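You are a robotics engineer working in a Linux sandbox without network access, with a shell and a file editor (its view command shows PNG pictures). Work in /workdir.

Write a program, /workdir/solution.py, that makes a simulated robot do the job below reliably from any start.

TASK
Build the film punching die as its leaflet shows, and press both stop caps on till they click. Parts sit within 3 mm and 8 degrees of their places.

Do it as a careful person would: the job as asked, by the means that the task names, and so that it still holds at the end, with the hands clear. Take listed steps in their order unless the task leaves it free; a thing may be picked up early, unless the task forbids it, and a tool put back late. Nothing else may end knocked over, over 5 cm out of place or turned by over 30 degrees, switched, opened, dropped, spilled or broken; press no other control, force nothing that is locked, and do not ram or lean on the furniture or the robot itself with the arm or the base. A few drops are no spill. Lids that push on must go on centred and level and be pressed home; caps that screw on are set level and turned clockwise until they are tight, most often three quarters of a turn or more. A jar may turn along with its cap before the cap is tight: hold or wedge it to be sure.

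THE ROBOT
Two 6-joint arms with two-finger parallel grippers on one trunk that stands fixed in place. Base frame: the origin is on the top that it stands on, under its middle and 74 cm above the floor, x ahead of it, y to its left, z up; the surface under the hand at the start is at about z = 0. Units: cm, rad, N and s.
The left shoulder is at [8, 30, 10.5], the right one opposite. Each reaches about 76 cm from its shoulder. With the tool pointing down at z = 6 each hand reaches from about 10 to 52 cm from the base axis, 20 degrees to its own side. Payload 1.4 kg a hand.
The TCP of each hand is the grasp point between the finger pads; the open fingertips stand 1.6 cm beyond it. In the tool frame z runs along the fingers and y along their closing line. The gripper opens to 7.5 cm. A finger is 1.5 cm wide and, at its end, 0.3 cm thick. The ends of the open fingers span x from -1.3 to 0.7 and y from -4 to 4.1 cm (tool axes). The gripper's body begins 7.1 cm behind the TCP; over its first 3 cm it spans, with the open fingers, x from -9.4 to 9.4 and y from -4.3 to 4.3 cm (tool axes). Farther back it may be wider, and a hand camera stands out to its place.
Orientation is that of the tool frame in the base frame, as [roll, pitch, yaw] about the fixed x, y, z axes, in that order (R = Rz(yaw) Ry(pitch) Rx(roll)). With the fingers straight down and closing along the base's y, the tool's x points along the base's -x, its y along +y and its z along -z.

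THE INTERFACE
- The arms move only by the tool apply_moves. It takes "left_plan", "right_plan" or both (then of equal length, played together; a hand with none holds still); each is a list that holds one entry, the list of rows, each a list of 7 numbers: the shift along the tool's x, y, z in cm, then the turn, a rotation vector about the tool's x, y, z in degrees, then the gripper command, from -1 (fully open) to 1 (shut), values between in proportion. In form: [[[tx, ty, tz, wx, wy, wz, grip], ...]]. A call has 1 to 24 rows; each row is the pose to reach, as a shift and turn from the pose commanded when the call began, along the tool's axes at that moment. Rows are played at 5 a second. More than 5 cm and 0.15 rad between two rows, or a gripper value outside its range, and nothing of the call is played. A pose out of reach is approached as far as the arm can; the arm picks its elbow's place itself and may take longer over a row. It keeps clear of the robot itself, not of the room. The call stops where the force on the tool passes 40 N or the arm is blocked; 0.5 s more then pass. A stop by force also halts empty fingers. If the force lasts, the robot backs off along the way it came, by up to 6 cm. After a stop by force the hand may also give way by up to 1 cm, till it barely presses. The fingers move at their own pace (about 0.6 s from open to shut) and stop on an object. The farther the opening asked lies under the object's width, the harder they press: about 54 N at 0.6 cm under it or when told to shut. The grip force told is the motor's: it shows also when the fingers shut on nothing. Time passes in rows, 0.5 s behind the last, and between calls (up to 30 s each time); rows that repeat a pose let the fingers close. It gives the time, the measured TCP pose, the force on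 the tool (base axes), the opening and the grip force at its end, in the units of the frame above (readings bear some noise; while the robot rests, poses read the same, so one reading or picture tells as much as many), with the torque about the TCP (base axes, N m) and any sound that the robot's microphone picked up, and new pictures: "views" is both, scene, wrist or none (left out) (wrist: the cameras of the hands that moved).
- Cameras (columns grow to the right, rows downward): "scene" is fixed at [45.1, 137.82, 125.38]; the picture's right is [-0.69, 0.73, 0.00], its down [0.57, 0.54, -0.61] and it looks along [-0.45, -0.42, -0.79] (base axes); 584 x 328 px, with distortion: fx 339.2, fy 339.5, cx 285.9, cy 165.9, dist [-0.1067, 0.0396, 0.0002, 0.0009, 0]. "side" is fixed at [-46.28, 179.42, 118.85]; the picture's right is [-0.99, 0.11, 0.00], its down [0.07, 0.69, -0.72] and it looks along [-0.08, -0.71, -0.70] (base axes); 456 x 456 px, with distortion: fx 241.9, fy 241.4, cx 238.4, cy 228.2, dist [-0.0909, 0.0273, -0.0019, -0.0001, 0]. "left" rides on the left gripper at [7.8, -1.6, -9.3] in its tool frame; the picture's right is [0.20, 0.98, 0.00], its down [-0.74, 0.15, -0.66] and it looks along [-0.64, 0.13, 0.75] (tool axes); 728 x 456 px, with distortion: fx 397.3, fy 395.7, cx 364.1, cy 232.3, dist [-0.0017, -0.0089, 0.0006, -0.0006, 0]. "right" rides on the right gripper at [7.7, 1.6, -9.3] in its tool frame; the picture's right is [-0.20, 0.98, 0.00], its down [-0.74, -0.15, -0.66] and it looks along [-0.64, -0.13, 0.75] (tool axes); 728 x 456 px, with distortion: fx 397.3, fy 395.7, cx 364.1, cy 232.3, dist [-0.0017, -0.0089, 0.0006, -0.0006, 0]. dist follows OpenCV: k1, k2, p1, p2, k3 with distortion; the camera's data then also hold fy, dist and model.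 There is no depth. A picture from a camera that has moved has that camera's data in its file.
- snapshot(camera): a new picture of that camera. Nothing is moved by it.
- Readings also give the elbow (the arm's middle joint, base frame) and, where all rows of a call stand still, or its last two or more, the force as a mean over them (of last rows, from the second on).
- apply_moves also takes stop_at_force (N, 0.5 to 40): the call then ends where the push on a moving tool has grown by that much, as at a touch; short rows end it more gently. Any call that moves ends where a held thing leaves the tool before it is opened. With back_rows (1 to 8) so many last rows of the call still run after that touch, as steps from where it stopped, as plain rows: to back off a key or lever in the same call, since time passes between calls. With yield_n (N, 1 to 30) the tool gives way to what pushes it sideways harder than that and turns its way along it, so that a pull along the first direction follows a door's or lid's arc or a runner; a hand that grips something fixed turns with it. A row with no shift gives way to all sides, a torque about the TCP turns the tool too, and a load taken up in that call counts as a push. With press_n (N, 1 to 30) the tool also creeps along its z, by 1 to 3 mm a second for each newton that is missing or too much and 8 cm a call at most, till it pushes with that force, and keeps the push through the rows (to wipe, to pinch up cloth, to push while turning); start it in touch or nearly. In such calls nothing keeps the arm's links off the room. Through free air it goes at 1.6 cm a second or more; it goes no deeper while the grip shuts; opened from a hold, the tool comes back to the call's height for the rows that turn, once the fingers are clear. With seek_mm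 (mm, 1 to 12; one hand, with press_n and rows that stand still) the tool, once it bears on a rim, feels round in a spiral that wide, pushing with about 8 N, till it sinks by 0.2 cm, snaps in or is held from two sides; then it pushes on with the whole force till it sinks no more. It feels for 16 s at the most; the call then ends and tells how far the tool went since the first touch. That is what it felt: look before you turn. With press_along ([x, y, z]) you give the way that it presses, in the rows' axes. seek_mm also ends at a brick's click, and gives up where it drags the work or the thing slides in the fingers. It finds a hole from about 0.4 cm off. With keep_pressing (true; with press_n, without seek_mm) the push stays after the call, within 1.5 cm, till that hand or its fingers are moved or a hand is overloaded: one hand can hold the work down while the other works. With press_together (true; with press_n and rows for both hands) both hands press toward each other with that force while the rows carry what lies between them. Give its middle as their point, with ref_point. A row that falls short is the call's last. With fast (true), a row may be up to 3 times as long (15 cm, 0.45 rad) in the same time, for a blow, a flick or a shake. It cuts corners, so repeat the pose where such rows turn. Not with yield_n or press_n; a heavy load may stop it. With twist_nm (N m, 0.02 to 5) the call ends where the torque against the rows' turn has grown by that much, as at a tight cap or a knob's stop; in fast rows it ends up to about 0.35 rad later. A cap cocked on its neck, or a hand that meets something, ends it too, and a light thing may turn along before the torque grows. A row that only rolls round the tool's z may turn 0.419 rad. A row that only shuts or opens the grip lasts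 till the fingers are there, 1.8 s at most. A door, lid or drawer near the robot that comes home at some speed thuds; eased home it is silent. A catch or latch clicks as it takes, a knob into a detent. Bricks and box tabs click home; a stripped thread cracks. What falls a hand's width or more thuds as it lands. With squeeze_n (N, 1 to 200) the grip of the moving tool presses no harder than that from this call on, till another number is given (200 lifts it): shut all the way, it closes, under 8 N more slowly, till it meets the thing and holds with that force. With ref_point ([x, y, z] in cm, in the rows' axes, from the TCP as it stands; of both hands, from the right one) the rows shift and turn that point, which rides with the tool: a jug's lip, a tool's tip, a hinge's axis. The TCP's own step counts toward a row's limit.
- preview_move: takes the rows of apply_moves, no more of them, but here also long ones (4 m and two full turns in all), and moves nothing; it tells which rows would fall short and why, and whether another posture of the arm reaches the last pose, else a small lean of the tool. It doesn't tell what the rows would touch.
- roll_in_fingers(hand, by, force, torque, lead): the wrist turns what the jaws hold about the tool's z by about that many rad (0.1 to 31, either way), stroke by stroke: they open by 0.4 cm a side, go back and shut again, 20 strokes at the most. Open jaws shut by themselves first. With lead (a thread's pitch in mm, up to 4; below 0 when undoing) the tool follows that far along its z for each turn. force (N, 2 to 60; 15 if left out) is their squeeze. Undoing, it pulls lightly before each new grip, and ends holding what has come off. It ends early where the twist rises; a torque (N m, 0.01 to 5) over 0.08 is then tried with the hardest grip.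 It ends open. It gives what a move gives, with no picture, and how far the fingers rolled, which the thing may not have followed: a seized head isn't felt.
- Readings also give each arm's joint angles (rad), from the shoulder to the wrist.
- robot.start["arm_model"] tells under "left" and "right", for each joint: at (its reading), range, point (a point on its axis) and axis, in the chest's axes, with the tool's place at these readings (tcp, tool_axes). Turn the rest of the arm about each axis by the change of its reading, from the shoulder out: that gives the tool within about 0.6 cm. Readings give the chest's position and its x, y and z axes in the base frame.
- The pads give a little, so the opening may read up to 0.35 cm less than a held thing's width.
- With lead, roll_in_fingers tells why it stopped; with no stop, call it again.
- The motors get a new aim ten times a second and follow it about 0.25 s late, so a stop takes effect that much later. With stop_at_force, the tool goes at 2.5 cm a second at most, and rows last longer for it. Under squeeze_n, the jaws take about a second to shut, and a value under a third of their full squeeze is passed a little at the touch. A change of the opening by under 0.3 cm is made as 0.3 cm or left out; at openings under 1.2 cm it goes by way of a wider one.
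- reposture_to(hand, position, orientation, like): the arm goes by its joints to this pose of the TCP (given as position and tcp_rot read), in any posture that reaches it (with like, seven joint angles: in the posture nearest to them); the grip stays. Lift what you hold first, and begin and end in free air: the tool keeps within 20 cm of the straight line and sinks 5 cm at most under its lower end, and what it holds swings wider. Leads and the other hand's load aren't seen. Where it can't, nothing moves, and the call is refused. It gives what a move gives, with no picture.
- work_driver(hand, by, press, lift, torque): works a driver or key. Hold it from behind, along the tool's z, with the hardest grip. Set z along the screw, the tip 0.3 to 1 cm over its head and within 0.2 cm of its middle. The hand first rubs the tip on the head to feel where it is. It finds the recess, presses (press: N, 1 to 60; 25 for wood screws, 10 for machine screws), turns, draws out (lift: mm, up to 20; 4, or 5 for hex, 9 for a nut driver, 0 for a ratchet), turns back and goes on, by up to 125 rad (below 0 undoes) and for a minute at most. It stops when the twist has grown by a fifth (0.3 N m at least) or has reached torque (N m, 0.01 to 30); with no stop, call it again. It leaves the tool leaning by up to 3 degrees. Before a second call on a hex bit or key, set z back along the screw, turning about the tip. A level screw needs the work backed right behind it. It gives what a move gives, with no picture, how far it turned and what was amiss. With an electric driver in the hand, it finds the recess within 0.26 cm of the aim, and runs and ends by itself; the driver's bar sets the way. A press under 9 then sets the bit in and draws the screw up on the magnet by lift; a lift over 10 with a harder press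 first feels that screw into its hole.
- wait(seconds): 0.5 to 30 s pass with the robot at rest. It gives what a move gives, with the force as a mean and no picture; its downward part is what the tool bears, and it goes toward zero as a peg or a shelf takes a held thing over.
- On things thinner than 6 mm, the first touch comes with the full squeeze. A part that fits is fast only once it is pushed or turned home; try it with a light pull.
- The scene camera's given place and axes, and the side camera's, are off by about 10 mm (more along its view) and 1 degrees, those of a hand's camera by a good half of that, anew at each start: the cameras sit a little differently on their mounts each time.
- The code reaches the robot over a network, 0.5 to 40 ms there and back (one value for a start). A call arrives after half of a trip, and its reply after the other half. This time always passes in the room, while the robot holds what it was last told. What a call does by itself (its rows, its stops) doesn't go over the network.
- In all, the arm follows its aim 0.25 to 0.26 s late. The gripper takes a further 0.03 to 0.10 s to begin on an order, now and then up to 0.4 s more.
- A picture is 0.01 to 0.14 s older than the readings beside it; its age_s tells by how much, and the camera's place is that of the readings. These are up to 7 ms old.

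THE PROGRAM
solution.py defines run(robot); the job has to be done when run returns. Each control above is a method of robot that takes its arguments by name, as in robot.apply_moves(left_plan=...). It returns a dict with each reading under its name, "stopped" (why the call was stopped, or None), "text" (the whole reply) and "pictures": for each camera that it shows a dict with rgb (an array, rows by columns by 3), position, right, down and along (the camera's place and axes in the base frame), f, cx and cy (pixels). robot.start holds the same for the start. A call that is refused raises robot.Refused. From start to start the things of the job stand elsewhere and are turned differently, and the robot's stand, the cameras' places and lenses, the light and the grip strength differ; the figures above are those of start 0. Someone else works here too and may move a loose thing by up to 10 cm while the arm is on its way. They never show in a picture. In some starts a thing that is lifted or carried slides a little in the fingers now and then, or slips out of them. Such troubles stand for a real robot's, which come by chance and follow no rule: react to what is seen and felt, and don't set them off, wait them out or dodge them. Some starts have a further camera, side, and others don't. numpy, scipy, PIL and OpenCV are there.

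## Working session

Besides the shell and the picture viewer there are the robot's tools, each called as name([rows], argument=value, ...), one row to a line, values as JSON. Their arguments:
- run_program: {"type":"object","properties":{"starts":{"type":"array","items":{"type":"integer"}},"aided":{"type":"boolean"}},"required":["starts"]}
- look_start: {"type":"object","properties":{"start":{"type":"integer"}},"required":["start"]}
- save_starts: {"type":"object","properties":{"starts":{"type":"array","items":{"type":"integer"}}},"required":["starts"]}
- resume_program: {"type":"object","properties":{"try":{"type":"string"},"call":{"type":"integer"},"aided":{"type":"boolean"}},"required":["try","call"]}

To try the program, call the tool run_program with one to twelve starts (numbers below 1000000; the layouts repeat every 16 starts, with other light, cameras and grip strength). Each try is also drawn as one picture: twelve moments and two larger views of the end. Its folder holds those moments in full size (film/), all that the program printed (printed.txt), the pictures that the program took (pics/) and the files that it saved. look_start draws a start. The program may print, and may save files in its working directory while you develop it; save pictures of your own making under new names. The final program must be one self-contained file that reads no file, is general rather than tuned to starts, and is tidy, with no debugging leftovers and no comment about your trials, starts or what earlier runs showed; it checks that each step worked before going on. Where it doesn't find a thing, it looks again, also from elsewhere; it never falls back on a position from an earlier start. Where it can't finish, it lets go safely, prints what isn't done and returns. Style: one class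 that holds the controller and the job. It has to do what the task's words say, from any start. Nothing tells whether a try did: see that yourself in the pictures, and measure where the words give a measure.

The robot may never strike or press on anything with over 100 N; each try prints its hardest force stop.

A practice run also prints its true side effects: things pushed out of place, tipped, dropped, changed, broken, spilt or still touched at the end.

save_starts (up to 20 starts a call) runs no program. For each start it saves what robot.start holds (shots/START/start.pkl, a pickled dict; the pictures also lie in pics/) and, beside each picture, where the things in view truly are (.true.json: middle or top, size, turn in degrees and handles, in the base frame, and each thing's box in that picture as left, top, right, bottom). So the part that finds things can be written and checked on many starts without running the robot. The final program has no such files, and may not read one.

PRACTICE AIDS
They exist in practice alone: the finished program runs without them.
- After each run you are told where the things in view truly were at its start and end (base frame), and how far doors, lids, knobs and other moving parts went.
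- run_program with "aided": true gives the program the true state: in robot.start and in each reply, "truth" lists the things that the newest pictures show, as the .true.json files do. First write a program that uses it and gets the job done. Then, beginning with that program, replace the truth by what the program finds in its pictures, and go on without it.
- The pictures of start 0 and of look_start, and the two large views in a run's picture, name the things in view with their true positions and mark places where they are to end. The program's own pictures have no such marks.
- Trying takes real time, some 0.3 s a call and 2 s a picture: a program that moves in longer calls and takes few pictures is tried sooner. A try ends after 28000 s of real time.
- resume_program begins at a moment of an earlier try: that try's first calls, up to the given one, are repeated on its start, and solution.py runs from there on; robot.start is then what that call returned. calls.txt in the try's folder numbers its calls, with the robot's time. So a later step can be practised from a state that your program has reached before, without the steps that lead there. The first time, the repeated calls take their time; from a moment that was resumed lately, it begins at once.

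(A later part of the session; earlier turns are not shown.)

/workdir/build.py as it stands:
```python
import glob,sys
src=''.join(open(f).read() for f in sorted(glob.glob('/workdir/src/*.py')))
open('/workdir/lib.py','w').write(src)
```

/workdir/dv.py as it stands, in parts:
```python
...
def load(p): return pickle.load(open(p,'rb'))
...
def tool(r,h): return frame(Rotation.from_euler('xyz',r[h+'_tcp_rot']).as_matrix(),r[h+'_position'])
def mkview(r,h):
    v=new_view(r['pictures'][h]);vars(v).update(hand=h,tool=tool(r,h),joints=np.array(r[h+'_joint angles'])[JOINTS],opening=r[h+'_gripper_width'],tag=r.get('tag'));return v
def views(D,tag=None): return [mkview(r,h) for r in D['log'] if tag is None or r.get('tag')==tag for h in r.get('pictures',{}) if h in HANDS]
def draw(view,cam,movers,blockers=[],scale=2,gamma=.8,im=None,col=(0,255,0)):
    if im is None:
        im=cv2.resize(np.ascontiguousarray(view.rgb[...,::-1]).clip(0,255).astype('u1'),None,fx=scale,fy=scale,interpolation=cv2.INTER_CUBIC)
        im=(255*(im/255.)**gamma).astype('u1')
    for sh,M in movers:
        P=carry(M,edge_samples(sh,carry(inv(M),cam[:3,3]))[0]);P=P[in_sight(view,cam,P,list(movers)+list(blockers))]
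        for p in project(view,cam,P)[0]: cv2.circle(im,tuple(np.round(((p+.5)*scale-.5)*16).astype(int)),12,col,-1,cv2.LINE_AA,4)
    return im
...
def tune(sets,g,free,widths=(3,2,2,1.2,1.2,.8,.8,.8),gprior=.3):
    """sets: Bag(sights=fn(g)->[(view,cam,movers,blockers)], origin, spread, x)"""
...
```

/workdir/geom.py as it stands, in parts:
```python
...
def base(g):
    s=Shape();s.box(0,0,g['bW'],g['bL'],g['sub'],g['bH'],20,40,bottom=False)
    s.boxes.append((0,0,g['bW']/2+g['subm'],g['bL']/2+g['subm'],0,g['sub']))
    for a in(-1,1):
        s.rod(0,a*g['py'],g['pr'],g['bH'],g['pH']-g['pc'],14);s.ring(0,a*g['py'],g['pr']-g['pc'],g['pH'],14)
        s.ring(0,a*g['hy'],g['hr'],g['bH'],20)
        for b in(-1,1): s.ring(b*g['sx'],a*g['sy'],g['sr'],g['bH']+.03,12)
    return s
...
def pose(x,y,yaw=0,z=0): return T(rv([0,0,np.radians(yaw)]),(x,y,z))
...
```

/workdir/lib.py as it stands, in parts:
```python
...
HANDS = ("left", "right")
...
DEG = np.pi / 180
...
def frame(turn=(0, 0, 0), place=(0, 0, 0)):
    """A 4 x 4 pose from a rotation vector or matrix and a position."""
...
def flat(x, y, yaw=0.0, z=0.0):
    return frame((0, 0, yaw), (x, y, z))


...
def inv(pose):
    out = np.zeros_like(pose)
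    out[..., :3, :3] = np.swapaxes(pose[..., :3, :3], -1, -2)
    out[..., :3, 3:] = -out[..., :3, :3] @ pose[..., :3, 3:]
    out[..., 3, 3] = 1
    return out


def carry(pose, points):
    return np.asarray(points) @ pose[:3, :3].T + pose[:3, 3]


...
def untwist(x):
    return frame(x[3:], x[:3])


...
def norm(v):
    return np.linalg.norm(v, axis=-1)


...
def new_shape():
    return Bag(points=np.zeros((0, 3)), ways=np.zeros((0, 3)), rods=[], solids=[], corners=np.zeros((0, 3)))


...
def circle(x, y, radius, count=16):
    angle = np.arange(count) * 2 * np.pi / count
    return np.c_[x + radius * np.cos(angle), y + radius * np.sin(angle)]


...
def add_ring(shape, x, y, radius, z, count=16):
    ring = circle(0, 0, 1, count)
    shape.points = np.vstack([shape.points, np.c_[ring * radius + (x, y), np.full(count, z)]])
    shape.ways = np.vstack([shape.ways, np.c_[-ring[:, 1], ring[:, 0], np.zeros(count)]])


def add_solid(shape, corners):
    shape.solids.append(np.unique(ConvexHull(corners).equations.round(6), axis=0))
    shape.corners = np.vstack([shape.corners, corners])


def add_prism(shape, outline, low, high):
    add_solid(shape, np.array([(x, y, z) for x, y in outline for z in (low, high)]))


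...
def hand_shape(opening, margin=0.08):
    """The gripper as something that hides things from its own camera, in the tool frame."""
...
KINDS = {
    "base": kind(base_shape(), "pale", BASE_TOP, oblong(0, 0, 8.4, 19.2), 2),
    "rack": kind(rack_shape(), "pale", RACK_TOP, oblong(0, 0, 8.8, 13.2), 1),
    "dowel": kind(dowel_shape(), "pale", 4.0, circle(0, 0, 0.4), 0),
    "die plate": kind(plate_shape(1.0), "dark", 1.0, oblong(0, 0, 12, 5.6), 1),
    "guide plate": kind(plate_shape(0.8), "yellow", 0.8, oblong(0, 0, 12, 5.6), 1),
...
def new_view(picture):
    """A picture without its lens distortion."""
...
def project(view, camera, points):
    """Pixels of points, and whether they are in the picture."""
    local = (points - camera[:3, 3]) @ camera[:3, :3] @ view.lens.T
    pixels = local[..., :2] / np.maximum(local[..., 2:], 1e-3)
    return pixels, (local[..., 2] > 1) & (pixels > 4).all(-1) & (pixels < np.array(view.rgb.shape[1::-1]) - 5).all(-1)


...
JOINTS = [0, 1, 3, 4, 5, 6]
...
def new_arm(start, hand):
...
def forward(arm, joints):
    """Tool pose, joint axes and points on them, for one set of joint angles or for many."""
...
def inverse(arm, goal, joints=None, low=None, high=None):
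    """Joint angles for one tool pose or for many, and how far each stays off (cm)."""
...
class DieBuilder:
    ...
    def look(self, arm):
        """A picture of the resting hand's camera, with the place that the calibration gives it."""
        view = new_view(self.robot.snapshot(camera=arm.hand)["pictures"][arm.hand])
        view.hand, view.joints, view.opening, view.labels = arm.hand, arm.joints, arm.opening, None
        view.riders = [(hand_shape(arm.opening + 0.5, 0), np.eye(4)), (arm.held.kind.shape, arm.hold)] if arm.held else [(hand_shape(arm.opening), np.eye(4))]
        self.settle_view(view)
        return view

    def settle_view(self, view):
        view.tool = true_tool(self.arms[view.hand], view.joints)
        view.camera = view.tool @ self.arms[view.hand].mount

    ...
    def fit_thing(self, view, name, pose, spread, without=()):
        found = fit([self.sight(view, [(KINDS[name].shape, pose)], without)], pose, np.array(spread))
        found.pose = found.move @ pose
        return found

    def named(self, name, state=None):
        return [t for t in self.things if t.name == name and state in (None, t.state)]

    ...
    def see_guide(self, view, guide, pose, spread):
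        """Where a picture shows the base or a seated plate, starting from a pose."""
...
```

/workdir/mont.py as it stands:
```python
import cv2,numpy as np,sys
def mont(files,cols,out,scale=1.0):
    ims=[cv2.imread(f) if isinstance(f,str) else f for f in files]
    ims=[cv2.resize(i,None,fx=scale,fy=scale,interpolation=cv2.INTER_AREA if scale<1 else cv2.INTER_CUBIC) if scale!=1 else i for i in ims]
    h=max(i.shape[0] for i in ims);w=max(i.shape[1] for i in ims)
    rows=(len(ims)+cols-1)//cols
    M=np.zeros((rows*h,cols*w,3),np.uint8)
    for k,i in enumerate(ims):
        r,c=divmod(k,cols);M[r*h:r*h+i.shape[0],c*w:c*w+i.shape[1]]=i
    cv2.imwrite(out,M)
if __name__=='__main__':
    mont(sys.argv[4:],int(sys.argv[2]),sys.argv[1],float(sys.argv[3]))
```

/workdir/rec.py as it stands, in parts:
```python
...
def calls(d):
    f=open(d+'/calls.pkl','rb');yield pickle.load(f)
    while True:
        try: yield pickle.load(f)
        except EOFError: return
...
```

View /workdir/v/a.png

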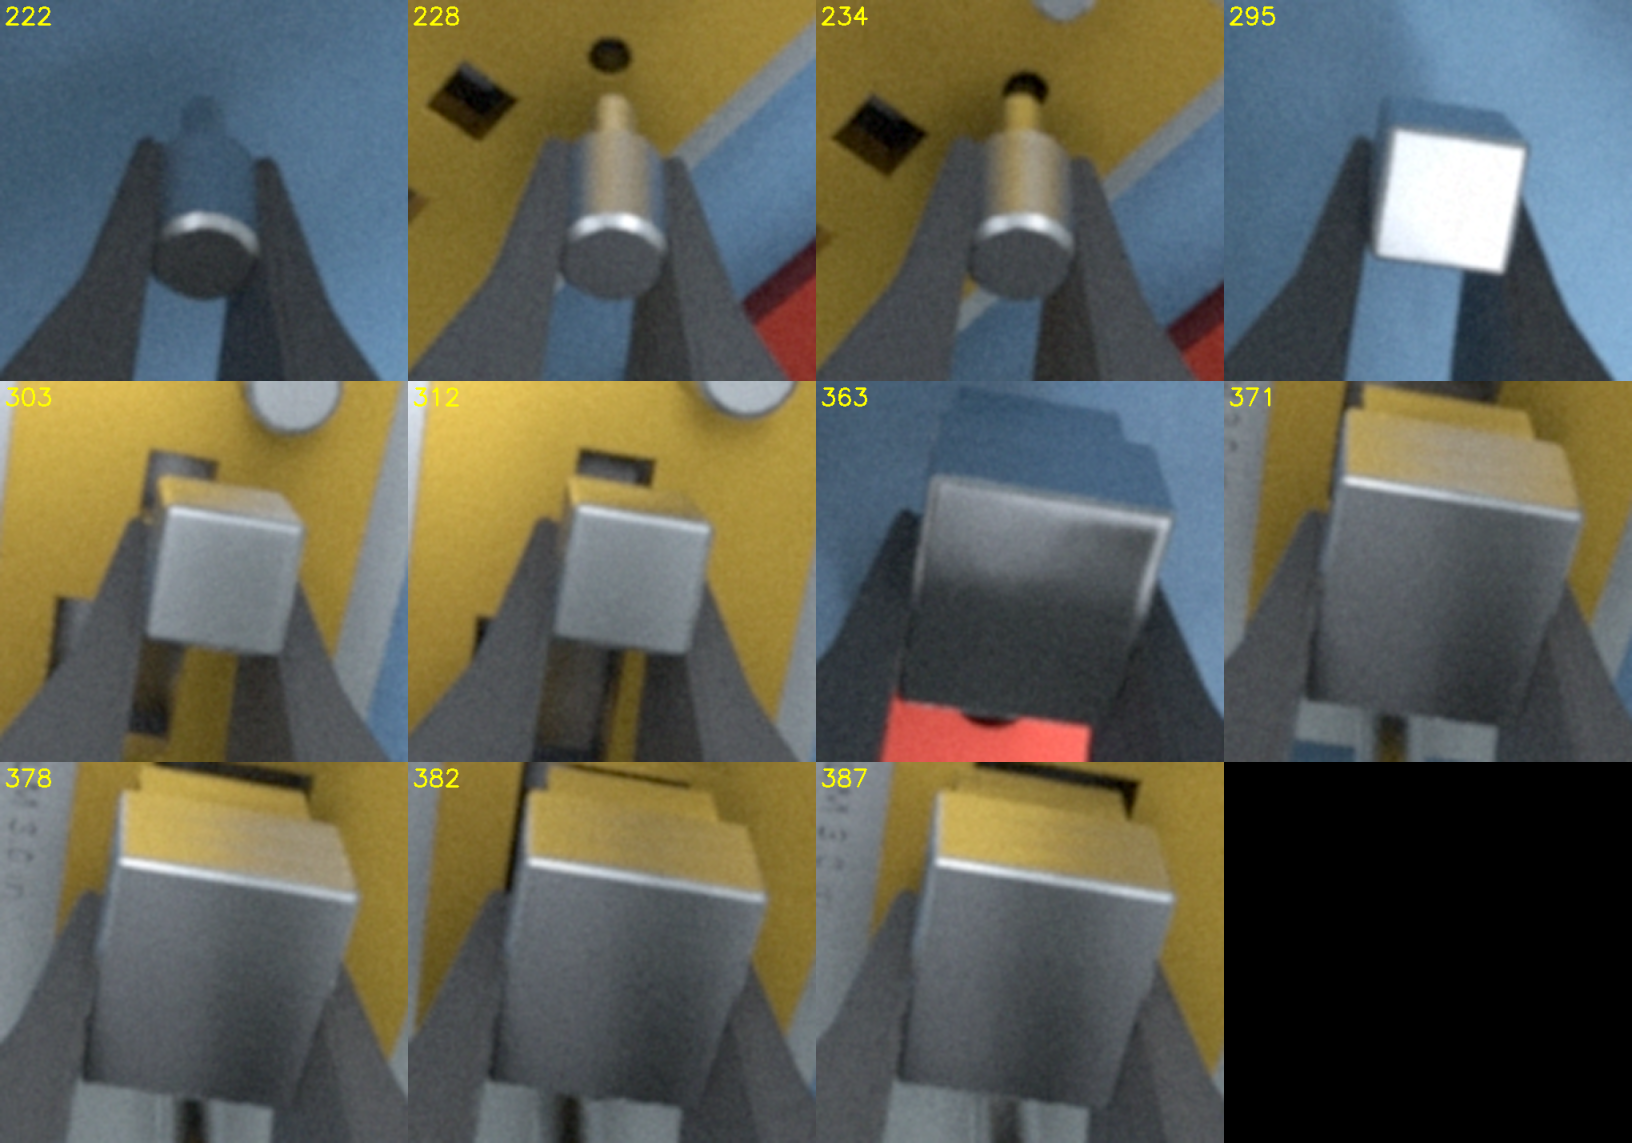

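```bash
cd /workdir; awk -F'[][]' '$2>=212 && $2<=229 || $2>=283 && $2<=303 || $2>=352 && $2<=371' runs/018_start2/log.txt | cut -c1-150; cat > t3.py <<'E'
from dv import *
from rec import calls
it=calls('runs/015_start2');st=next(it);arm=new_arm(st,'left');h='left'
cmd=tool(st,h);X=[];Y=[]
def feed(it,lim=1e9):
    global cmd
    for n,(name,k,r) in enumerate(it,1):
        if n>lim: break
        if name=='apply_moves' and 'left_plan' in k:
            row=np.array(k['left_plan'][0][-1]);cmd=cmd@frame(row[3:6]*DEG,row[:3]) if cmd is not None else None
            if 'press_n' in k: cmd=None
            if r['stopped']: cmd=tool(r,h);continue
            if cmd is None: continue
            q=inverse(arm,tool(r,h),np.array(r[h+'_joint angles'])[JOINTS],arm.low-.1,arm.high+.1)[0];qc=inverse(arm,cmd,q,arm.low-.1,arm.high+.1)[0]
            P,ax,pt=forward(arm,q);tau=-(np.cross(ax,P[:3,3]-pt)@r[h+'_ft_force']/100+ax@r[h+'_moment'])
            X.append(qc-q);Y.append(tau)
feed(it,40);it=calls('runs/016_start2');next(it);feed(it)
X=np.array(X);Y=np.array(Y);print(len(X))
for a,b in zip(X[:50],Y): print((a*1000).round(0),b.round(2))
E
python3 t3.py
```

```text
[212] STEP pilot punch left 2.2668962681754277
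[215]    fit pilot punch (0.07 -0.26 0.05|-0.2 0.2 -0.0) 0.79/52
[217]    fit pilot punch (0.13 0.02 -0.01|-0.1 0.1 -0.0) 0.76/52
[219]    fit pilot punch (0.05 -0.00 0.02|-0.2 0.1 0.0) 0.83/52
[221] width 1.17
[222]    fit pilot punch (-0.00 0.10 -0.05|0.0 -0.0 -0.0) 0.83/52
[222]    fit pilot punch (-0.01 0.10 -0.06|0.0 -1.5 -0.0) 0.83/52
[228]    fit pilot punch (0.00 0.09 -0.06|0.0 -0.0 -0.0) 0.78/52
[228]    fit pilot punch (0.02 0.08 -0.09|0.0 -1.2 -0.0) 0.80/52
[228]    fit guide plate (-0.01 -0.03 -0.04|-0.3 0.0 0.3) 0.90/174
[228]   part off (0.05 -0.01 3.01|0.1 -0.7 -0.5) F [-0.1 -1.6  1.7] hold (-0.01 0.09 -0.09|0.0 -0.3 -0.0)
[228] -- offset (0.15, 0)
[286]    fit square punch (0.05 0.11 -1.18|-0.0 0.8 1.3) 0.87/69
[288]    fit square punch (0.03 0.04 0.05|-0.0 0.7 0.3) 0.91/69
[291]    fit square punch (-0.04 -0.01 0.08|0.1 0.3 0.1) 0.93/69
[294] width 1.38
[295]    fit square punch (0.03 -0.02 -0.02|-0.0 0.0 -0.0) 0.57/69
[295]    fit square punch (0.07 0.21 -0.06|0.0 0.4 -0.0) 0.91/60
[303]    fit square punch (-0.04 -0.05 0.00|0.0 0.1 0.0) 0.77/61
[303]    fit square punch (0.37 -0.09 -0.52|-0.0 -1.2 0.0) 0.90/65
[303]    fit guide plate (0.03 -0.06 -0.01|0.3 -0.3 0.1) 0.91/103
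[303]   part off (-0.06 0.28 3.30|0.1 -1.0 0.0) F [ 0.2 -1.7  0.7] hold (0.53 0.12 -0.71|0.0 -0.7 -0.0)
[303] -- offset (0.15, 0)
[355]    fit window punch (0.23 0.26 -0.72|0.6 1.1 -0.0) 0.84/124
[357]    fit window punch (0.07 -0.01 0.15|0.5 0.2 -0.0) 0.84/125
[359]    fit window punch (0.02 0.00 0.07|0.2 -0.3 0.4) 0.75/125
[362] width 2.55
[363]    fit window punch (0.10 0.06 0.14|0.0 -0.2 -0.2) 0.67/125
[363]    fit window punch (0.39 0.06 -0.15|-0.0 -3.4 -0.1) 0.83/124
[371]    fit window punch (-0.00 -0.01 -0.02|-0.0 0.2 -0.0) 0.77/124
[371]    fit window punch (0.12 -0.01 -0.13|0.0 -1.2 0.1) 0.75/124
[371]    fit guide plate (0.00 0.01 0.01|0.3 0.3 -0.1) 0.99/63
[371]   part off (0.06 0.24 2.75|-0.2 -0.3 0.1) F [ 1.5  0.2 -0.3] hold (0.47 0.05 -0.20|-0.0 -3.7 -0.1)
[371] -- offset (0.15, 0)
101
[  1. -10.   5.   2.   1.   4.] [ 0.1   0.09  0.81  0.66 -0.06  0.02]
[-3.  1. -3. -0. -7. 15.] [-0.19 -0.18 -0.11  0.05  0.02  0.03]
[ 2.  6. -6.  4. -4. -6.] [-0.36  0.03 -0.62 -0.52  0.01  0.09]
[-0. -0. -1.  8. -5. -9.] [ 0.28 -0.12  0.14  0.2  -0.1  -0.07]
[ -2.   1.  -3.  -2.   2. -14.] [ 0.34  0.08  0.67  0.51 -0.29  0.11]
[ 4.  1. -1. -2.  5.  2.] [-0.09  0.51  0.74  0.2  -0.21  0.04]
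[ 1. -2. -4.  3.  4.  4.] [-0.33  0.14  0.17  0.01  0.15  0.03]
[ 6.  1. -9.  4.  4. 10.] [-0.16 -0.38 -0.42 -0.05  0.18  0.01]
[-3. -2.  6.  1. -1.  3.] [-0.51 -0.01  0.44  0.39  0.13  0.08]
[-5. -2.  7. -2. -4. -2.] [-0.46  0.05  0.24  0.18  0.18  0.05]
[ 1. -2. -2.  1. -3.  8.] [-0.13  0.12  0.55  0.37  0.05  0.  ]
[-2. -1.  2. -3. -5.  4.] [-0.2  -0.02 -0.21 -0.14  0.01  0.05]
[ 5. -1. -3.  0.  5. -1.] [ 0.11 -0.16 -0.58 -0.34 -0.21  0.04]
[ 3. -1. -1.  3.  4. -3.] [ 0.4  -0.33 -0.9  -0.44 -0.28  0.12]
[ 7. -0. -2.  3.  8.  1.] [ 0.36 -0.21 -0.05  0.17 -0.26  0.03]
[ 4. 15. -9.  1. -0.  2.] [-0.04  0.05 -0.27 -0.35 -0.05  0.06]
[ 1.  8. -0. -4. -1. -2.] [0.03 0.29 0.36 0.02 0.05 0.  ]
[-0.  4.  0. -2. -4. -4.] [-0.07  0.19 -0.17 -0.37  0.1  -0.02]
[-6.  5. -1.  1. -5. -6.] [ 0.35  0.52  0.95  0.34 -0.15 -0.03]
[-6.  3. -1.  2. -6. -5.] [ 0.06  0.17  0.51  0.3  -0.   -0.08]
[-7.  3. -3.  3. -6. -6.] [-0.06  0.01 -0.26 -0.24  0.03  0.05]
[-4. -9. -5.  5. -5. -2.] [-0.32 -0.29 -0.3   0.03  0.15 -0.04]
[ -5. -10.  -3.   3.  -5.  -3.] [ 0.07 -0.2  -0.12  0.15 -0.1  -0.02]
[-4. -5. -7.  5. -1. -4.] [ 0.05 -0.12  0.3   0.48  0.06 -0.04]
[ 1. -2.  5. -6. -3. -2.] [-0.26  0.44  1.11  0.43  0.02  0.05]
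[-0. -1.  7. -5. -5. -4.] [-0.15  0.25  0.38  0.04  0.02  0.01]
[ 4. -0.  5. -1. -2.  1.] [-0.03  0.14  0.08 -0.07 -0.   -0.03]
[ 7.  1.  3.  0. -2.  1.] [ 0.09  0.08  0.44  0.33 -0.14  0.12]
[ 5.  2. -0.  1. -2.  3.] [-0.14  0.2   0.74  0.49 -0.01  0.1 ]
[ 3. 12.  3. -7. -5.  2.] [-0.26  0.43  0.54 -0.04  0.07  0.01]
[ 2. 19. -3. -2.  5.  3.] [-0.02  0.46  0.01 -0.52 -0.06 -0.05]
[  3.  17.  10. -19.   7.   2.] [ 0.09  0.9   0.52 -0.42 -0.13 -0.08]
[  3.  19.  10. -21.   7.   3.] [ 0.1   0.02 -0.02 -0.07 -0.07 -0.  ]
[  2.  -3. -11.  11.   6.   1.] [-0.03 -0.18 -0.09  0.16  0.05  0.07]
[  1.  -1. -11.   8.   7.   1.] [ 0.05 -0.05 -0.03  0.06 -0.01  0.04]
[  2.  12. -20.  10.   4.  -3.] [-0.2   0.21  0.47  0.21  0.06 -0.01]
[ 10.  12. -13.  -0.   2.   7.] [-0.14  0.14  0.44  0.29  0.15 -0.14]
[ 3.  3.  2. -2.  2. -0.] [ 0.07  0.25  0.01 -0.21 -0.01  0.07]
[-3. -0.  4. -2. -4. -8.] [ 0.27  0.36  0.47  0.09 -0.05 -0.02]
[-3.  3.  1. -1. -3. -5.] [-0.09  0.48  1.1   0.56  0.16 -0.13]
[-3.  2. -3.  8. -1. -7.] [-0.13  0.15  0.07 -0.05  0.11 -0.02]
[-0. -9. -4.  7. -1. -2.] [-0.41 -0.5  -0.53 -0.02  0.17 -0.05]
[-0. -9. -3.  6. -1. -2.] [-0.45 -0.25 -0.14  0.11  0.21 -0.04]
[ 2. -6. -1. 10.  7. -0.] [ 0.14  0.11  0.44  0.33  0.05 -0.06]
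[-3.  0. -6.  4. -4. -3.] [-0.03  0.15  0.92  0.63  0.09 -0.09]
[-2. -3.  4.  1. -4. -1.] [-0.27  0.14  0.06 -0.18  0.23  0.  ]
[-4.  0.  1.  4. -4. -2.] [-0.26  0.31  1.36  0.85  0.33 -0.23]
[ 0.  5. -3.  6. -3.  0.] [-0.12  0.24  0.34  0.01  0.13 -0.  ]
[-1. -3. -5.  6. -5. -2.] [-0.36 -0.21 -0.57 -0.29  0.23  0.02]
[ 0.  1.  3. -3. -6. -2.] [-0.15  0.34  0.41 -0.03  0.11 -0.04]
```

```bash
cd /workdir; cat > t3.py <<'E'
from dv import *
from rec import calls
it=calls('runs/015_start2');st=next(it);arm=new_arm(st,'left');h='left'
cmd=tool(st,h);R=[];prev=None
def feed(it,lim=1e9):
    global cmd,prev
    for n,(name,k,r) in enumerate(it,1):
        if n>lim: break
        if name=='apply_moves' and 'left_plan' in k:
            row=np.array(k['left_plan'][0][-1]);cmd=cmd@frame(row[3:6]*DEG,row[:3]) if cmd is not None else None
            if 'press_n' in k: cmd=None
            if r['stopped']: cmd=tool(r,h);prev=None
            if cmd is None: prev=None;continue
            q=inverse(arm,tool(r,h),np.array(r[h+'_joint angles'])[JOINTS],arm.low-.1,arm.high+.1)[0];qc=inverse(arm,cmd,q,arm.low-.1,arm.high+.1)[0]
            if prev is not None and norm(np.array(r[h+'_ft_force']))<6: R.append(np.array([prev[1]-prev[0],qc-prev[1],q-prev[0],qc-q])*1000)
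            prev=(q,qc)
feed(it,40);it=calls('runs/016_start2');next(it);feed(it)
R=np.array(R);print(R.shape)
for j in (0,1,2,3,4):
    print('joint',j)
    S=R[:,:,j];S=S[(np.abs(S[:,1])<80)&(np.abs(S[:,1])>.3)];S=S[np.argsort(S[:,1]+S[:,0])]
    print(' '.join('[%.0f%+.0f:%.0f>%.0f]'%tuple(s) for s in S))
E
python3 t3.py
```

```text
(90, 4, 6)
joint 0
[-3-9:-9>-3] [-6-5:-5>-6] [-2-5:-3>-4] [-4-2:-6>0] [-3-3:-4>-2] [3-8:-2>-3] [3-6:-6>2] [-0-3:2>-6] [1-3:-2>-0] [4-5:-7>5] [-1-0:-1>0] [-5+4:3>-4] [1-2:-3>2] [3-3:-0>-0] [-0+0:-2>2] [5-5:2>-2] [0+1:2>-1] [5-4:-2>3] [5-4:-1>3] [0+2:-2>3] [1+1:3>-0] [2+1:3>0] [0+3:1>2] [4+1:-2>7] [13-8:0>5] [-0+5:1>4] [2+3:2>3] [3+3:2>4] [3+4:4>3] [2+5:4>3] [4+4:5>2] [8-0:2>5] [4+4:7>1] [8-0:0>8] [6+2:0>7] [7+1:-0>8] [4+4:5>3] [3+5:3>5] [7+1:6>3] [4+5:2>7] [7+3:5>5] [5+6:5>6] [8+4:4>7] [3+10:6>7] [8+8:9>8] [11+9:7>13] [8+12:9>11] [10+10:18>3] [7+22:21>8]
joint 1
[-6-67:-73>0] [6-75:-65>-4] [15-71:-45>-11] [3-36:-24>-9] [2-34:-23>-9] [-1-25:-24>-2] [-19-5:-14>-9] [-22-1:-1>-22] [1-22:-19>-3] [-10-7:-7>-9] [-2-13:-13>-3] [-2-13:-11>-4] [-3-11:-13>-1] [-10-2:0>-13] [-3-9:-4>-8] [-12+2:-2>-8] [-9-1:-0>-10] [-9-1:-1>-9] [-9-1:1>-11] [-13+6:5>-12] [19-25:-3>-3] [3-3:0>-0] [-3+3:-1>1] [1+1:-0>2] [-1+3:2>-0] [-0+2:1>1] [-3+5:2>0] [-11+13:11>-8] [-5+8:13>-10] [-8+11:4>-1] [-8+12:6>-3] [-3+8:14>-9] [0+6:2>5] [32-25:9>-2] [7+2:0>8] [8+1:0>9] [-12+21:20>-10] [-9+19:15>-5] [6+5:3>7] [5+7:14>-3] [2+10:0>12] [-4+21:11>7] [-2+20:19>-1] [0+20:2>19] [3+18:15>6] [-4+25:21>1] [0+23:26>-3] [-0+24:21>3] [8+16:20>4] [4+26:26>5] [19+19:20>17] [11+32:37>6] [6+37:38>6] [12+44:54>3] [-1+59:46>12] [15+44:51>8] [1+59:57>3]
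joint 2
[-3-80:-77>-5] [-3-79:-78>-4] [-4-65:-63>-6] [-4-64:-59>-9] [-9-47:-44>-12] [-20-32:-40>-13] [10-63:-41>-11] [-11-32:-32>-11] [-6-34:-28>-12] [-9-31:-30>-11] [33-62:-20>-9] [-20-3:-2>-21] [-17+4:1>-14] [-12-1:3>-16] [-14+1:0>-13] [-3-8:-6>-5] [-5-3:-5>-3] [-4-3:-4>-3] [-12+7:7>-12] [-3-2:-15>10] [-1-2:-2>-1] [0-3:0>-3] [3-1:2>-0] [-16+18:11>-9] [-2+4:0>2] [-0+3:3>0] [-6+10:7>-3] [2+3:0>5] [-12+18:23>-17] [5+3:-1>9] [1+8:13>-3] [5+7:9>3] [-9+22:25>-12] [-13+28:26>-11] [-5+22:14>3] [-0+21:19>3] [-1+26:19>6] [-1+31:28>2] [-9+40:33>-2] [2+30:28>4] [4+30:32>1] [7+28:30>5] [-11+68:64>-6] [0+62:64>-1] [4+63:65>1]
joint 3
[3-78:-76>1] [10-71:-61>-0] [-1-57:-44>-13] [10-58:-53>4] [10-51:-41>-0] [5-43:-31>-6] [2-38:-28>-8] [0-34:-30>-4] [2-36:-32>-1] [1-33:-26>-7] [-5-25:-29>-1] [-4-24:-26>-2] [-2-26:-26>-2] [6-33:-24>-3] [-0-26:-29>3] [-1-23:-28>5] [1-23:-26>4] [9-27:-18>-1] [-13-5:-0>-18] [-7-10:-7>-10] [-8-4:1>-12] [-1-9:-10>0] [27-36:-12>2] [-4-4:-1>-8] [-2-4:12>-19] [4-10:-12>6] [3-9:-11>5] [0-4:-2>-2] [5-6:-4>3] [0+2:1>1] [3-1:0>2] [1+4:3>2] [5+2:-2>9] [5+4:5>3] [6+4:4>6] [7+4:5>6] [26+4:3>26] [8+42:36>14] [11+43:46>8] [11+43:43>11] [9+60:57>12] [8+64:61>11]
joint 4
[2-30:-27>-1] [-1-15:-14>-3] [-4-9:-10>-3] [-1-10:-7>-4] [-4-5:-4>-5] [-5-3:-3>-6] [-7-1:0>-8] [-4-4:-3>-4] [-4-4:-7>-1] [4-11:-3>-3] [-5-1:-4>-2] [0-6:-2>-4] [-5-1:0>-6] [2-7:-2>-4] [-3-3:-0>-5] [-4-1:-1>-4] [-3-1:1>-5] [-2-2:1>-5] [-2-1:-1>-2] [-4+2:-0>-1] [-0-0:-0>-1] [-2+1:1>-2] [7-7:3>-4] [13-13:-1>0] [4-4:-2>2] [9-7:0>2] [8-6:-11>13] [-1+4:1>2] [2+2:2>2] [8-4:5>-0] [2+3:0>4] [0+5:0>5] [-1+7:3>3] [4+3:11>-4] [3+5:6>2] [4+5:1>8] [5+4:3>7] [7+4:7>4] [4+8:8>4] [-5+20:16>-1] [10+6:7>9] [18-1:0>17] [20-3:-1>18] [-1+19:11>7] [16+3:9>10] [25-5:-0>20] [19+4:4>18] [13+13:7>19] [28-0:0>27] [27+2:1>28] [27+6:5>27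] [17+19:20>16] [19+19:12>27]
```

```bash
cd /workdir; cat > t2.py <<'E'
from dv import *
from rec import calls
it=calls('runs/017_start2');next(it);P={}
for n,(name,k,r) in enumerate(it,189):
    if name=='snapshot': P[n]=r['pictures']['left']['rgb']
print(list(P))
ims=[]
for n in list(P):
    if n in (271,273,276,280,287,297,315,319,388,390,393,397,404,410,434,438,453,457,461,420):
        im=cv2.resize(P[n][100:280,280:460,::-1].copy(),None,fx=2.2,fy=2.2,interpolation=cv2.INTER_CUBIC);im=(255*(im/255.)**.7).astype('u1');cv2.putText(im,str(n),(5,30),0,1,(0,255,255),2);ims.append(im)
mont(ims,4,'v/a.png',1)
E
python3 t2.py
```

```text
[191, 193, 195, 197, 199, 207, 225, 227, 229, 233, 239, 240, 242, 244, 246, 248, 250, 254, 262, 270, 272, 276, 280, 286, 287, 289, 291, 293, 295, 297, 301, 309, 311, 315, 319, 325, 326, 328, 330, 332, 334, 336, 340, 348, 350, 354, 358, 364, 365, 367, 369, 371, 373, 375, 379, 387, 389, 393, 397, 403, 404, 406, 408, 410, 412, 414, 416, 420, 428, 430, 434, 438, 444, 445, 447, 449, 451, 453, 455, 457, 461]
```

View /workdir/v/a.png

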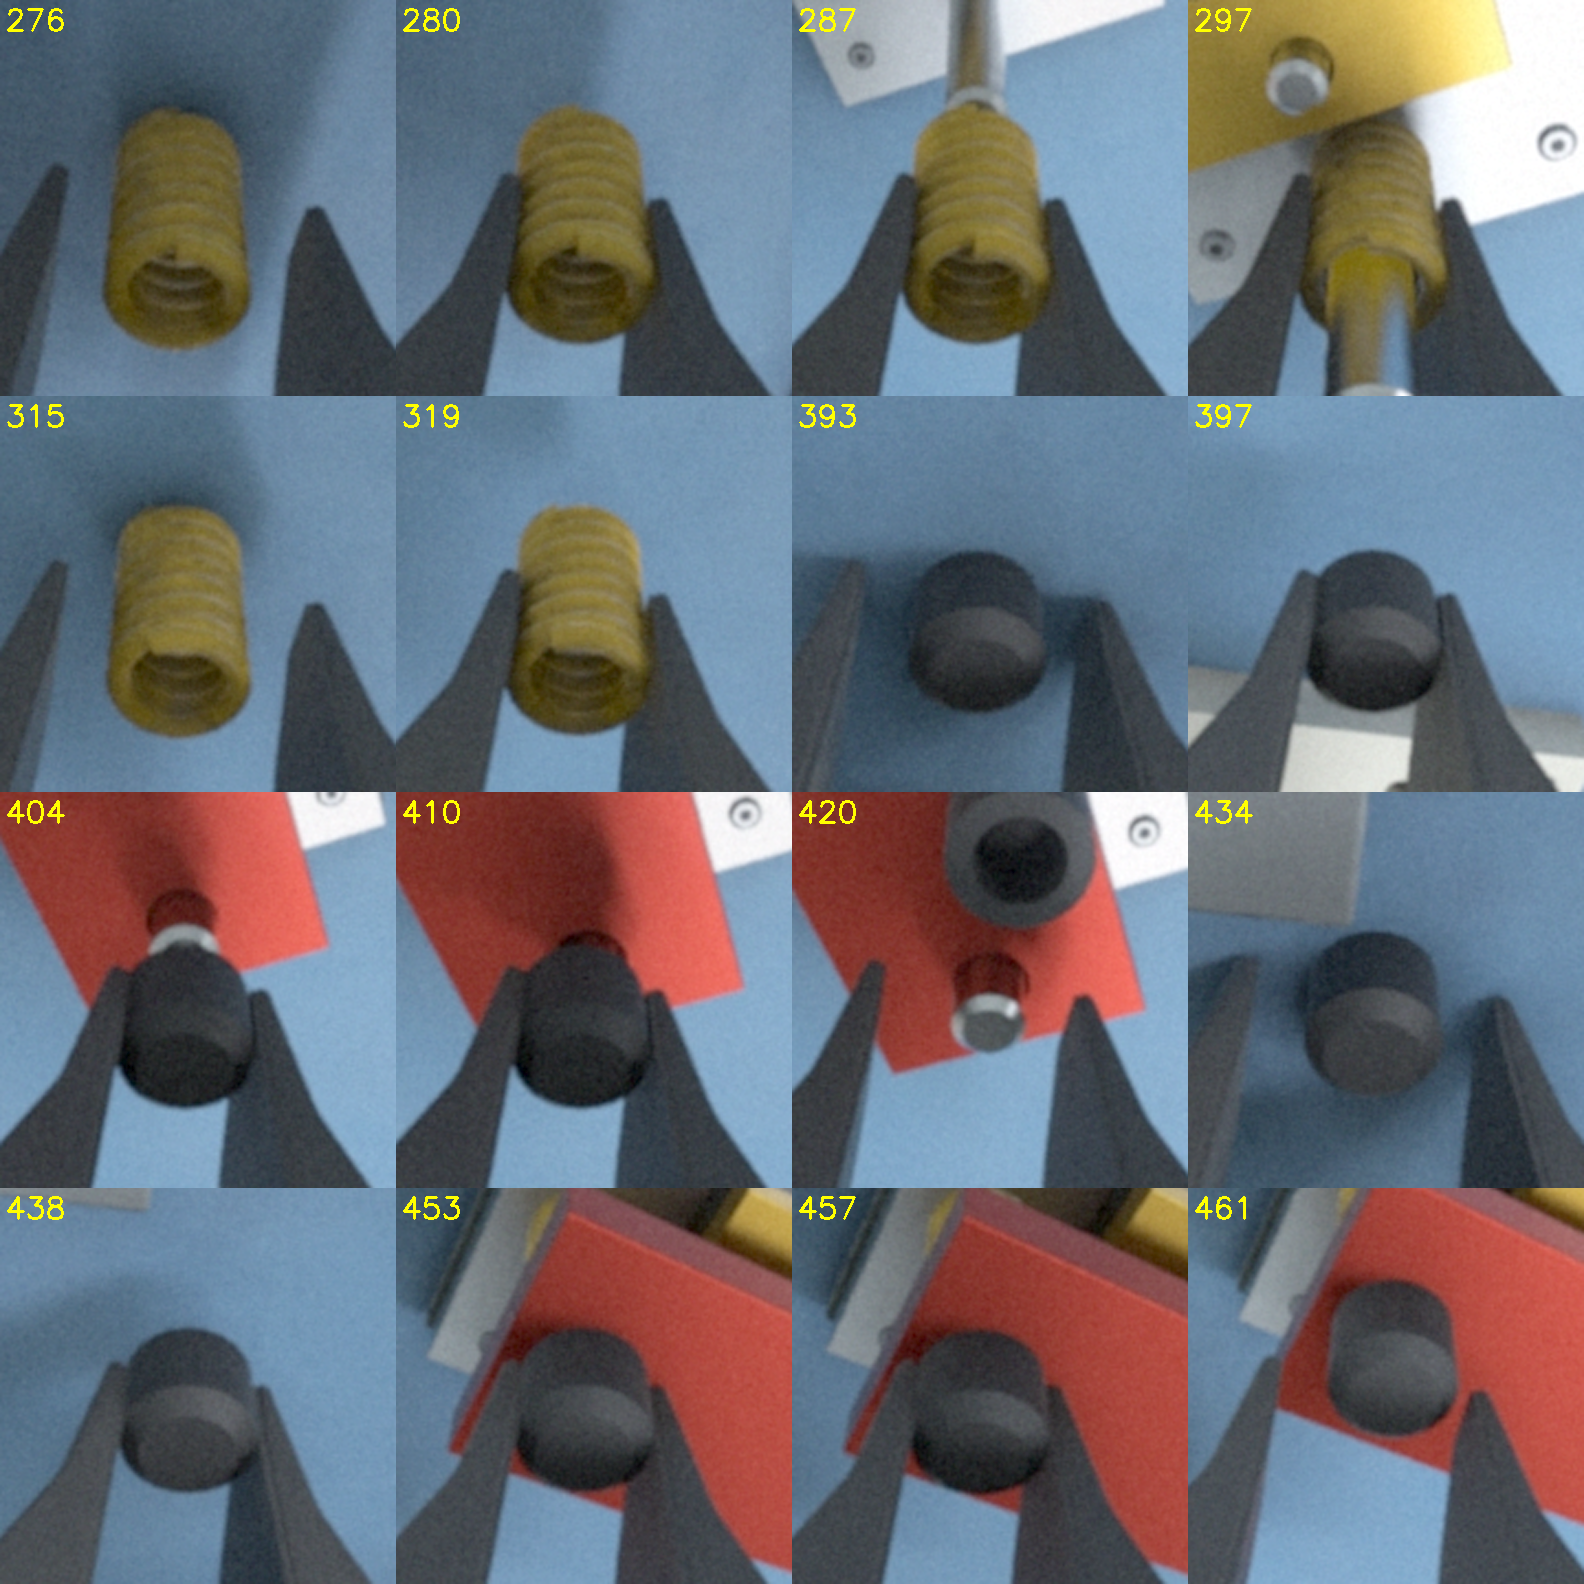

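```bash
cd /workdir; cat >> dv.py <<'E'
from rec import calls
def getviews(run,first,B,want,hand=None):
    """views of recorded snapshots, with B's calibration"""
    it=calls(glob.glob('/workdir/runs/'+run+'*')[0]);next(it);out={};q={};op={}
    for n,(name,k,r) in enumerate(it,first+1):
        if not isinstance(r,dict): continue
        for h in HANDS:
            if h+'_position' in r:
                a=B.arms[h];q[h]=(tool(r,h),np.array(r[h+'_joint angles'])[JOINTS]);op[h]=r[h+'_gripper_width']
        if name=='snapshot' and (want is None or n in want):
            h=k['camera'];a=B.arms[h];v=new_view(r['pictures'][h]);v.hand=h;v.joints=inverse(a,*q[h],a.low-.1,a.high+.1)[0];v.opening=op[h];v.labels=None
            v.riders=[(hand_shape(v.opening+.1,0),np.eye(4))];B.settle_view(v);v.truth=r.get('truth');out[n]=v
    return out
def ckpt(p):
    n,B=load(p)
    for t in B.things: t.kind=KINDS[t.name]
    return B
E
cat > t2.py <<'E'
from dv import *
B=ckpt('runs/017_start2/ck_11.pkl');base=B.named('base')[0];top=B.named('top plate')[0]
V=getviews('017',188,B,(453,455,457,461,387,389,393,428,430,434,397,438,404,445))
B0=ckpt('runs/017_start2/ck_9.pkl');caps=B0.named('cap')
g=dict(r=1.,zb=1.5,rt=.75,zt=1.8,r0=1.)
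def shp(g):
    s=new_shape();s.rods.append((0,0,g['r'],np.linspace(.1,1.2,8)));add_solid(s,np.array([(x,y,z) for r,z in((g['r'],0),(g['r'],g['zb']),(g['rt'],g['zt'])) for x,y in circle(0,0,r,32)]))
    add_ring(s,0,0,g['rt'],g['zt'],24);add_ring(s,0,0,g['r'],g['zb'],32);add_ring(s,0,0,g['r0'],0,32);return s
sets=[]
for n,v in V.items():
    if n>450:
        f=B.see_guide(v,top,top.pose,.3);P=f.pose@inv(top.pose)@base.pose@flat(0,-7.8,0,7.3);sp=[.01,.01,.3,.003,.003,1e-4];print(n,f.share,f.count)
    elif n in(397,438,404,445): continue
    else:
        c=min(caps,key=lambda c:norm(c.pose[:2,3]-v.tool[:2,3]));P=B.fit_thing(v,'cap',c.pose,(.6,.6,.05,.003,.003,1e-4),B.things).pose;sp=[.3,.3,.4,.005,.005,1e-4]
    sets.append(Bag(v=v,n=n,sights=lambda g,v=v,P=P:[(v,v.camera,[(shp(g),P)],[(s,v.tool@p) for s,p in v.riders])],origin=P,spread=np.array(sp),x=np.zeros(6)))
tune(sets,g,['r','zb','rt','zt','r0'],widths=(5,4,3,2,2,1.2,1.2,.8,.8,.8));ims=[]
for S in sets:
    v=S.v;print(S.n,S.x,S.share);mv=S.origin@untwist(S.x)@inv(S.origin);s=S.sights(g)[0]
    im=draw(v,v.camera,[(a,mv@b) for a,b in s[2]],s[3],scale=4,gamma=.6)
    c=project(v,v.camera,carry(mv@S.origin,[[0,0,.9]]))[0][0].astype(int)*4
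    ims.append(im[max(0,c[1]-190):c[1]+190,max(0,c[0]-190):c[0]+190])
mont(ims,4,'v/a.png',1)
E
python3 t2.py
```

```text
453 0.9797668215872879 109
455 0.962595280606861 110
457 0.862133264767203 124
461 0.985045927202495 112
median miss 0.3540244400501251 {'r': (0.999, 0.002), 'zb': (1.495, 0.01), 'rt': (0.724, 0.003), 'zt': (1.863, 0.011), 'r0': (0.992, 0.004)}
387 [-0.06 -0.02  0.1  -0.    0.    0.  ] 0.6950097142249834
389 [-0.06 -0.02  0.08 -0.    0.    0.  ] 0.7461201110116071
393 [-0.11 -0.04  0.17 -0.   -0.   -0.  ] 0.6669915175900538
428 [ 0.02 -0.01 -0.07 -0.   -0.    0.  ] 0.7244557358674387
430 [ 0.01 -0.01 -0.02 -0.    0.   -0.  ] 0.7581089973643466
434 [-0.  0. -0. -0. -0.  0.] 0.7800160461500611
453 [-0.   -0.    0.06 -0.   -0.   -0.  ] 0.6523651244519371
455 [ 0.   -0.01  0.04  0.    0.   -0.  ] 0.6918566913066659
457 [-0.    0.01 -0.01 -0.   -0.    0.  ] 0.6547694911792089
461 [ 0.02 -0.03 -0.03 -0.    0.    0.  ] 0.7445542682993067
```

View /workdir/v/a.png

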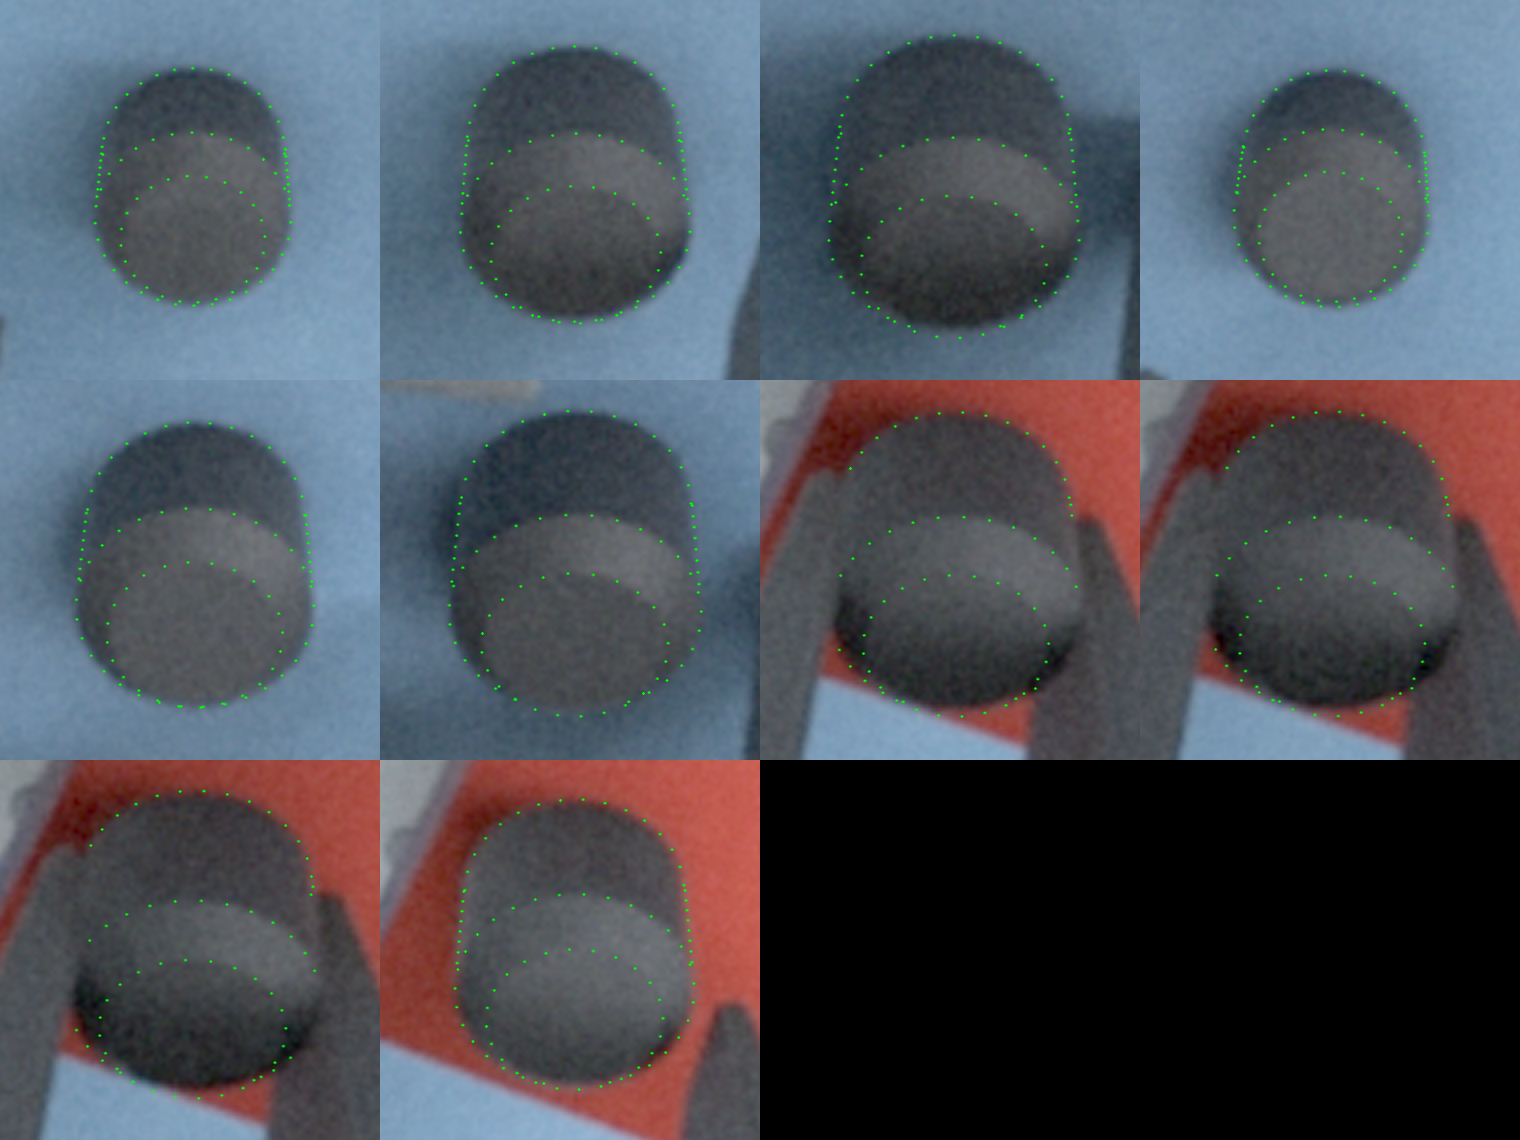

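```bash
cd /workdir; cat > t2.py <<'E'
from dv import *
B=ckpt('runs/017_start2/ck_8.pkl');base=B.named('base')[0];G=B.named('guide plate')[0]
V=getviews('017',188,B,(295,297,301,334,336,340,270,272,276,309,311,315))
B0=ckpt('runs/017_start2/ck_5.pkl');caps=B0.named('spring')
g=dict(r=1.02,r1=1.05,z1=3.6,r0=1.02,z0=.15,ri=.68,zi=3.65)
def shp(g):
    s=new_shape();s.rods.append((0,0,g['r'],np.linspace(.3,3.4,16)));add_prism(s,circle(0,0,.98,32),.2,3.5)
    add_ring(s,0,0,g['r1'],g['z1'],32);add_ring(s,0,0,g['r0'],g['z0'],32);add_ring(s,0,0,g['ri'],g['zi'],24);return s
sets=[]
for n,v in V.items():
    if n in(295,297,301,334,336,340):
        f=B.see_guide(v,G,G.pose,.3);P=f.pose@inv(G.pose)@base.pose@flat(0,7.8 if n<310 else -7.8,0,2.2);sp=[.03,.03,.02,.003,.003,1e-4];print(n,f.share,f.count)
    else:
        c=min(caps,key=lambda c:norm(c.pose[:2,3]-v.tool[:2,3]));P=B.fit_thing(v,'spring',c.pose,(.6,.6,.05,.003,.003,1e-4),B.things).pose;sp=[.3,.3,.4,.005,.005,1e-4]
    sets.append(Bag(v=v,n=n,sights=lambda g,v=v,P=P:[(v,v.camera,[(shp(g),P)],[(s,v.tool@p) for s,p in v.riders]+([(KINDS['base'].shape,P@flat(0,-7.8,0,-2.2))] if P[2,3]>1.5 else []))],origin=P,spread=np.array(sp),x=np.zeros(6)))
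tune(sets,g,['r','r1','z1','r0','ri','zi'],widths=(5,4,3,2,2,1.2,1.2,.8,.8,.8));ims=[]
for S in sets:
    v=S.v;print(S.n,S.x,S.share);mv=S.origin@untwist(S.x)@inv(S.origin);s=S.sights(g)[0]
    im=draw(v,v.camera,[(a,mv@b) for a,b in s[2]],s[3],scale=3,gamma=.6)
    c=project(v,v.camera,carry(mv@S.origin,[[0,0,2.1]]))[0][0].astype(int)*3
    ims.append(im[max(0,c[1]-200):c[1]+200,max(0,c[0]-130):c[0]+130])
mont(ims,6,'v/a.png',1)
E
python3 t2.py
```

```text
295 0.9685179918972124 55
297 0.9645431186914053 58
301 0.9620073411490441 54
334 0.9072373150897891 133
336 0.9168359209930523 128
340 0.9142025134578687 134
median miss 0.4443150870501995 {'r': (1.051, 0.002), 'r1': (1.076, 0.002), 'z1': (3.487, 0.009), 'r0': (1.056, 0.003), 'ri': (0.679, 0.003), 'zi': (3.587, 0.01)}
270 [-0.04  0.15 -0.17  0.    0.    0.  ] 0.7456875487818188
272 [-0.03  0.14 -0.12  0.    0.    0.  ] 0.6846023625115948
276 [-0.04  0.15 -0.04  0.01  0.    0.  ] 0.6747291119211685
295 [-0.03  0.03  0.01  0.    0.    0.  ] 0.6007948689789586
297 [-0.01  0.03 -0.01  0.   -0.   -0.  ] 0.7335615528267838
301 [-0.03 -0.01  0.01  0.   -0.    0.  ] 0.6967212202392031
309 [0.06 0.24 0.1  0.   0.   0.  ] 0.744957798386192
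311 [ 0.05  0.16  0.11 -0.   -0.   -0.  ] 0.7142543321955107
315 [ 0.01  0.03  0.05  0.    0.   -0.  ] 0.705902875719912
334 [ 0.1  -0.05  0.03  0.    0.    0.  ] 0.5242119968169257
336 [ 0.05 -0.05  0.01  0.   -0.    0.  ] 0.4931808570319891
340 [ 0.05 -0.04  0.02 -0.   -0.    0.  ] 0.6017093165971084
```

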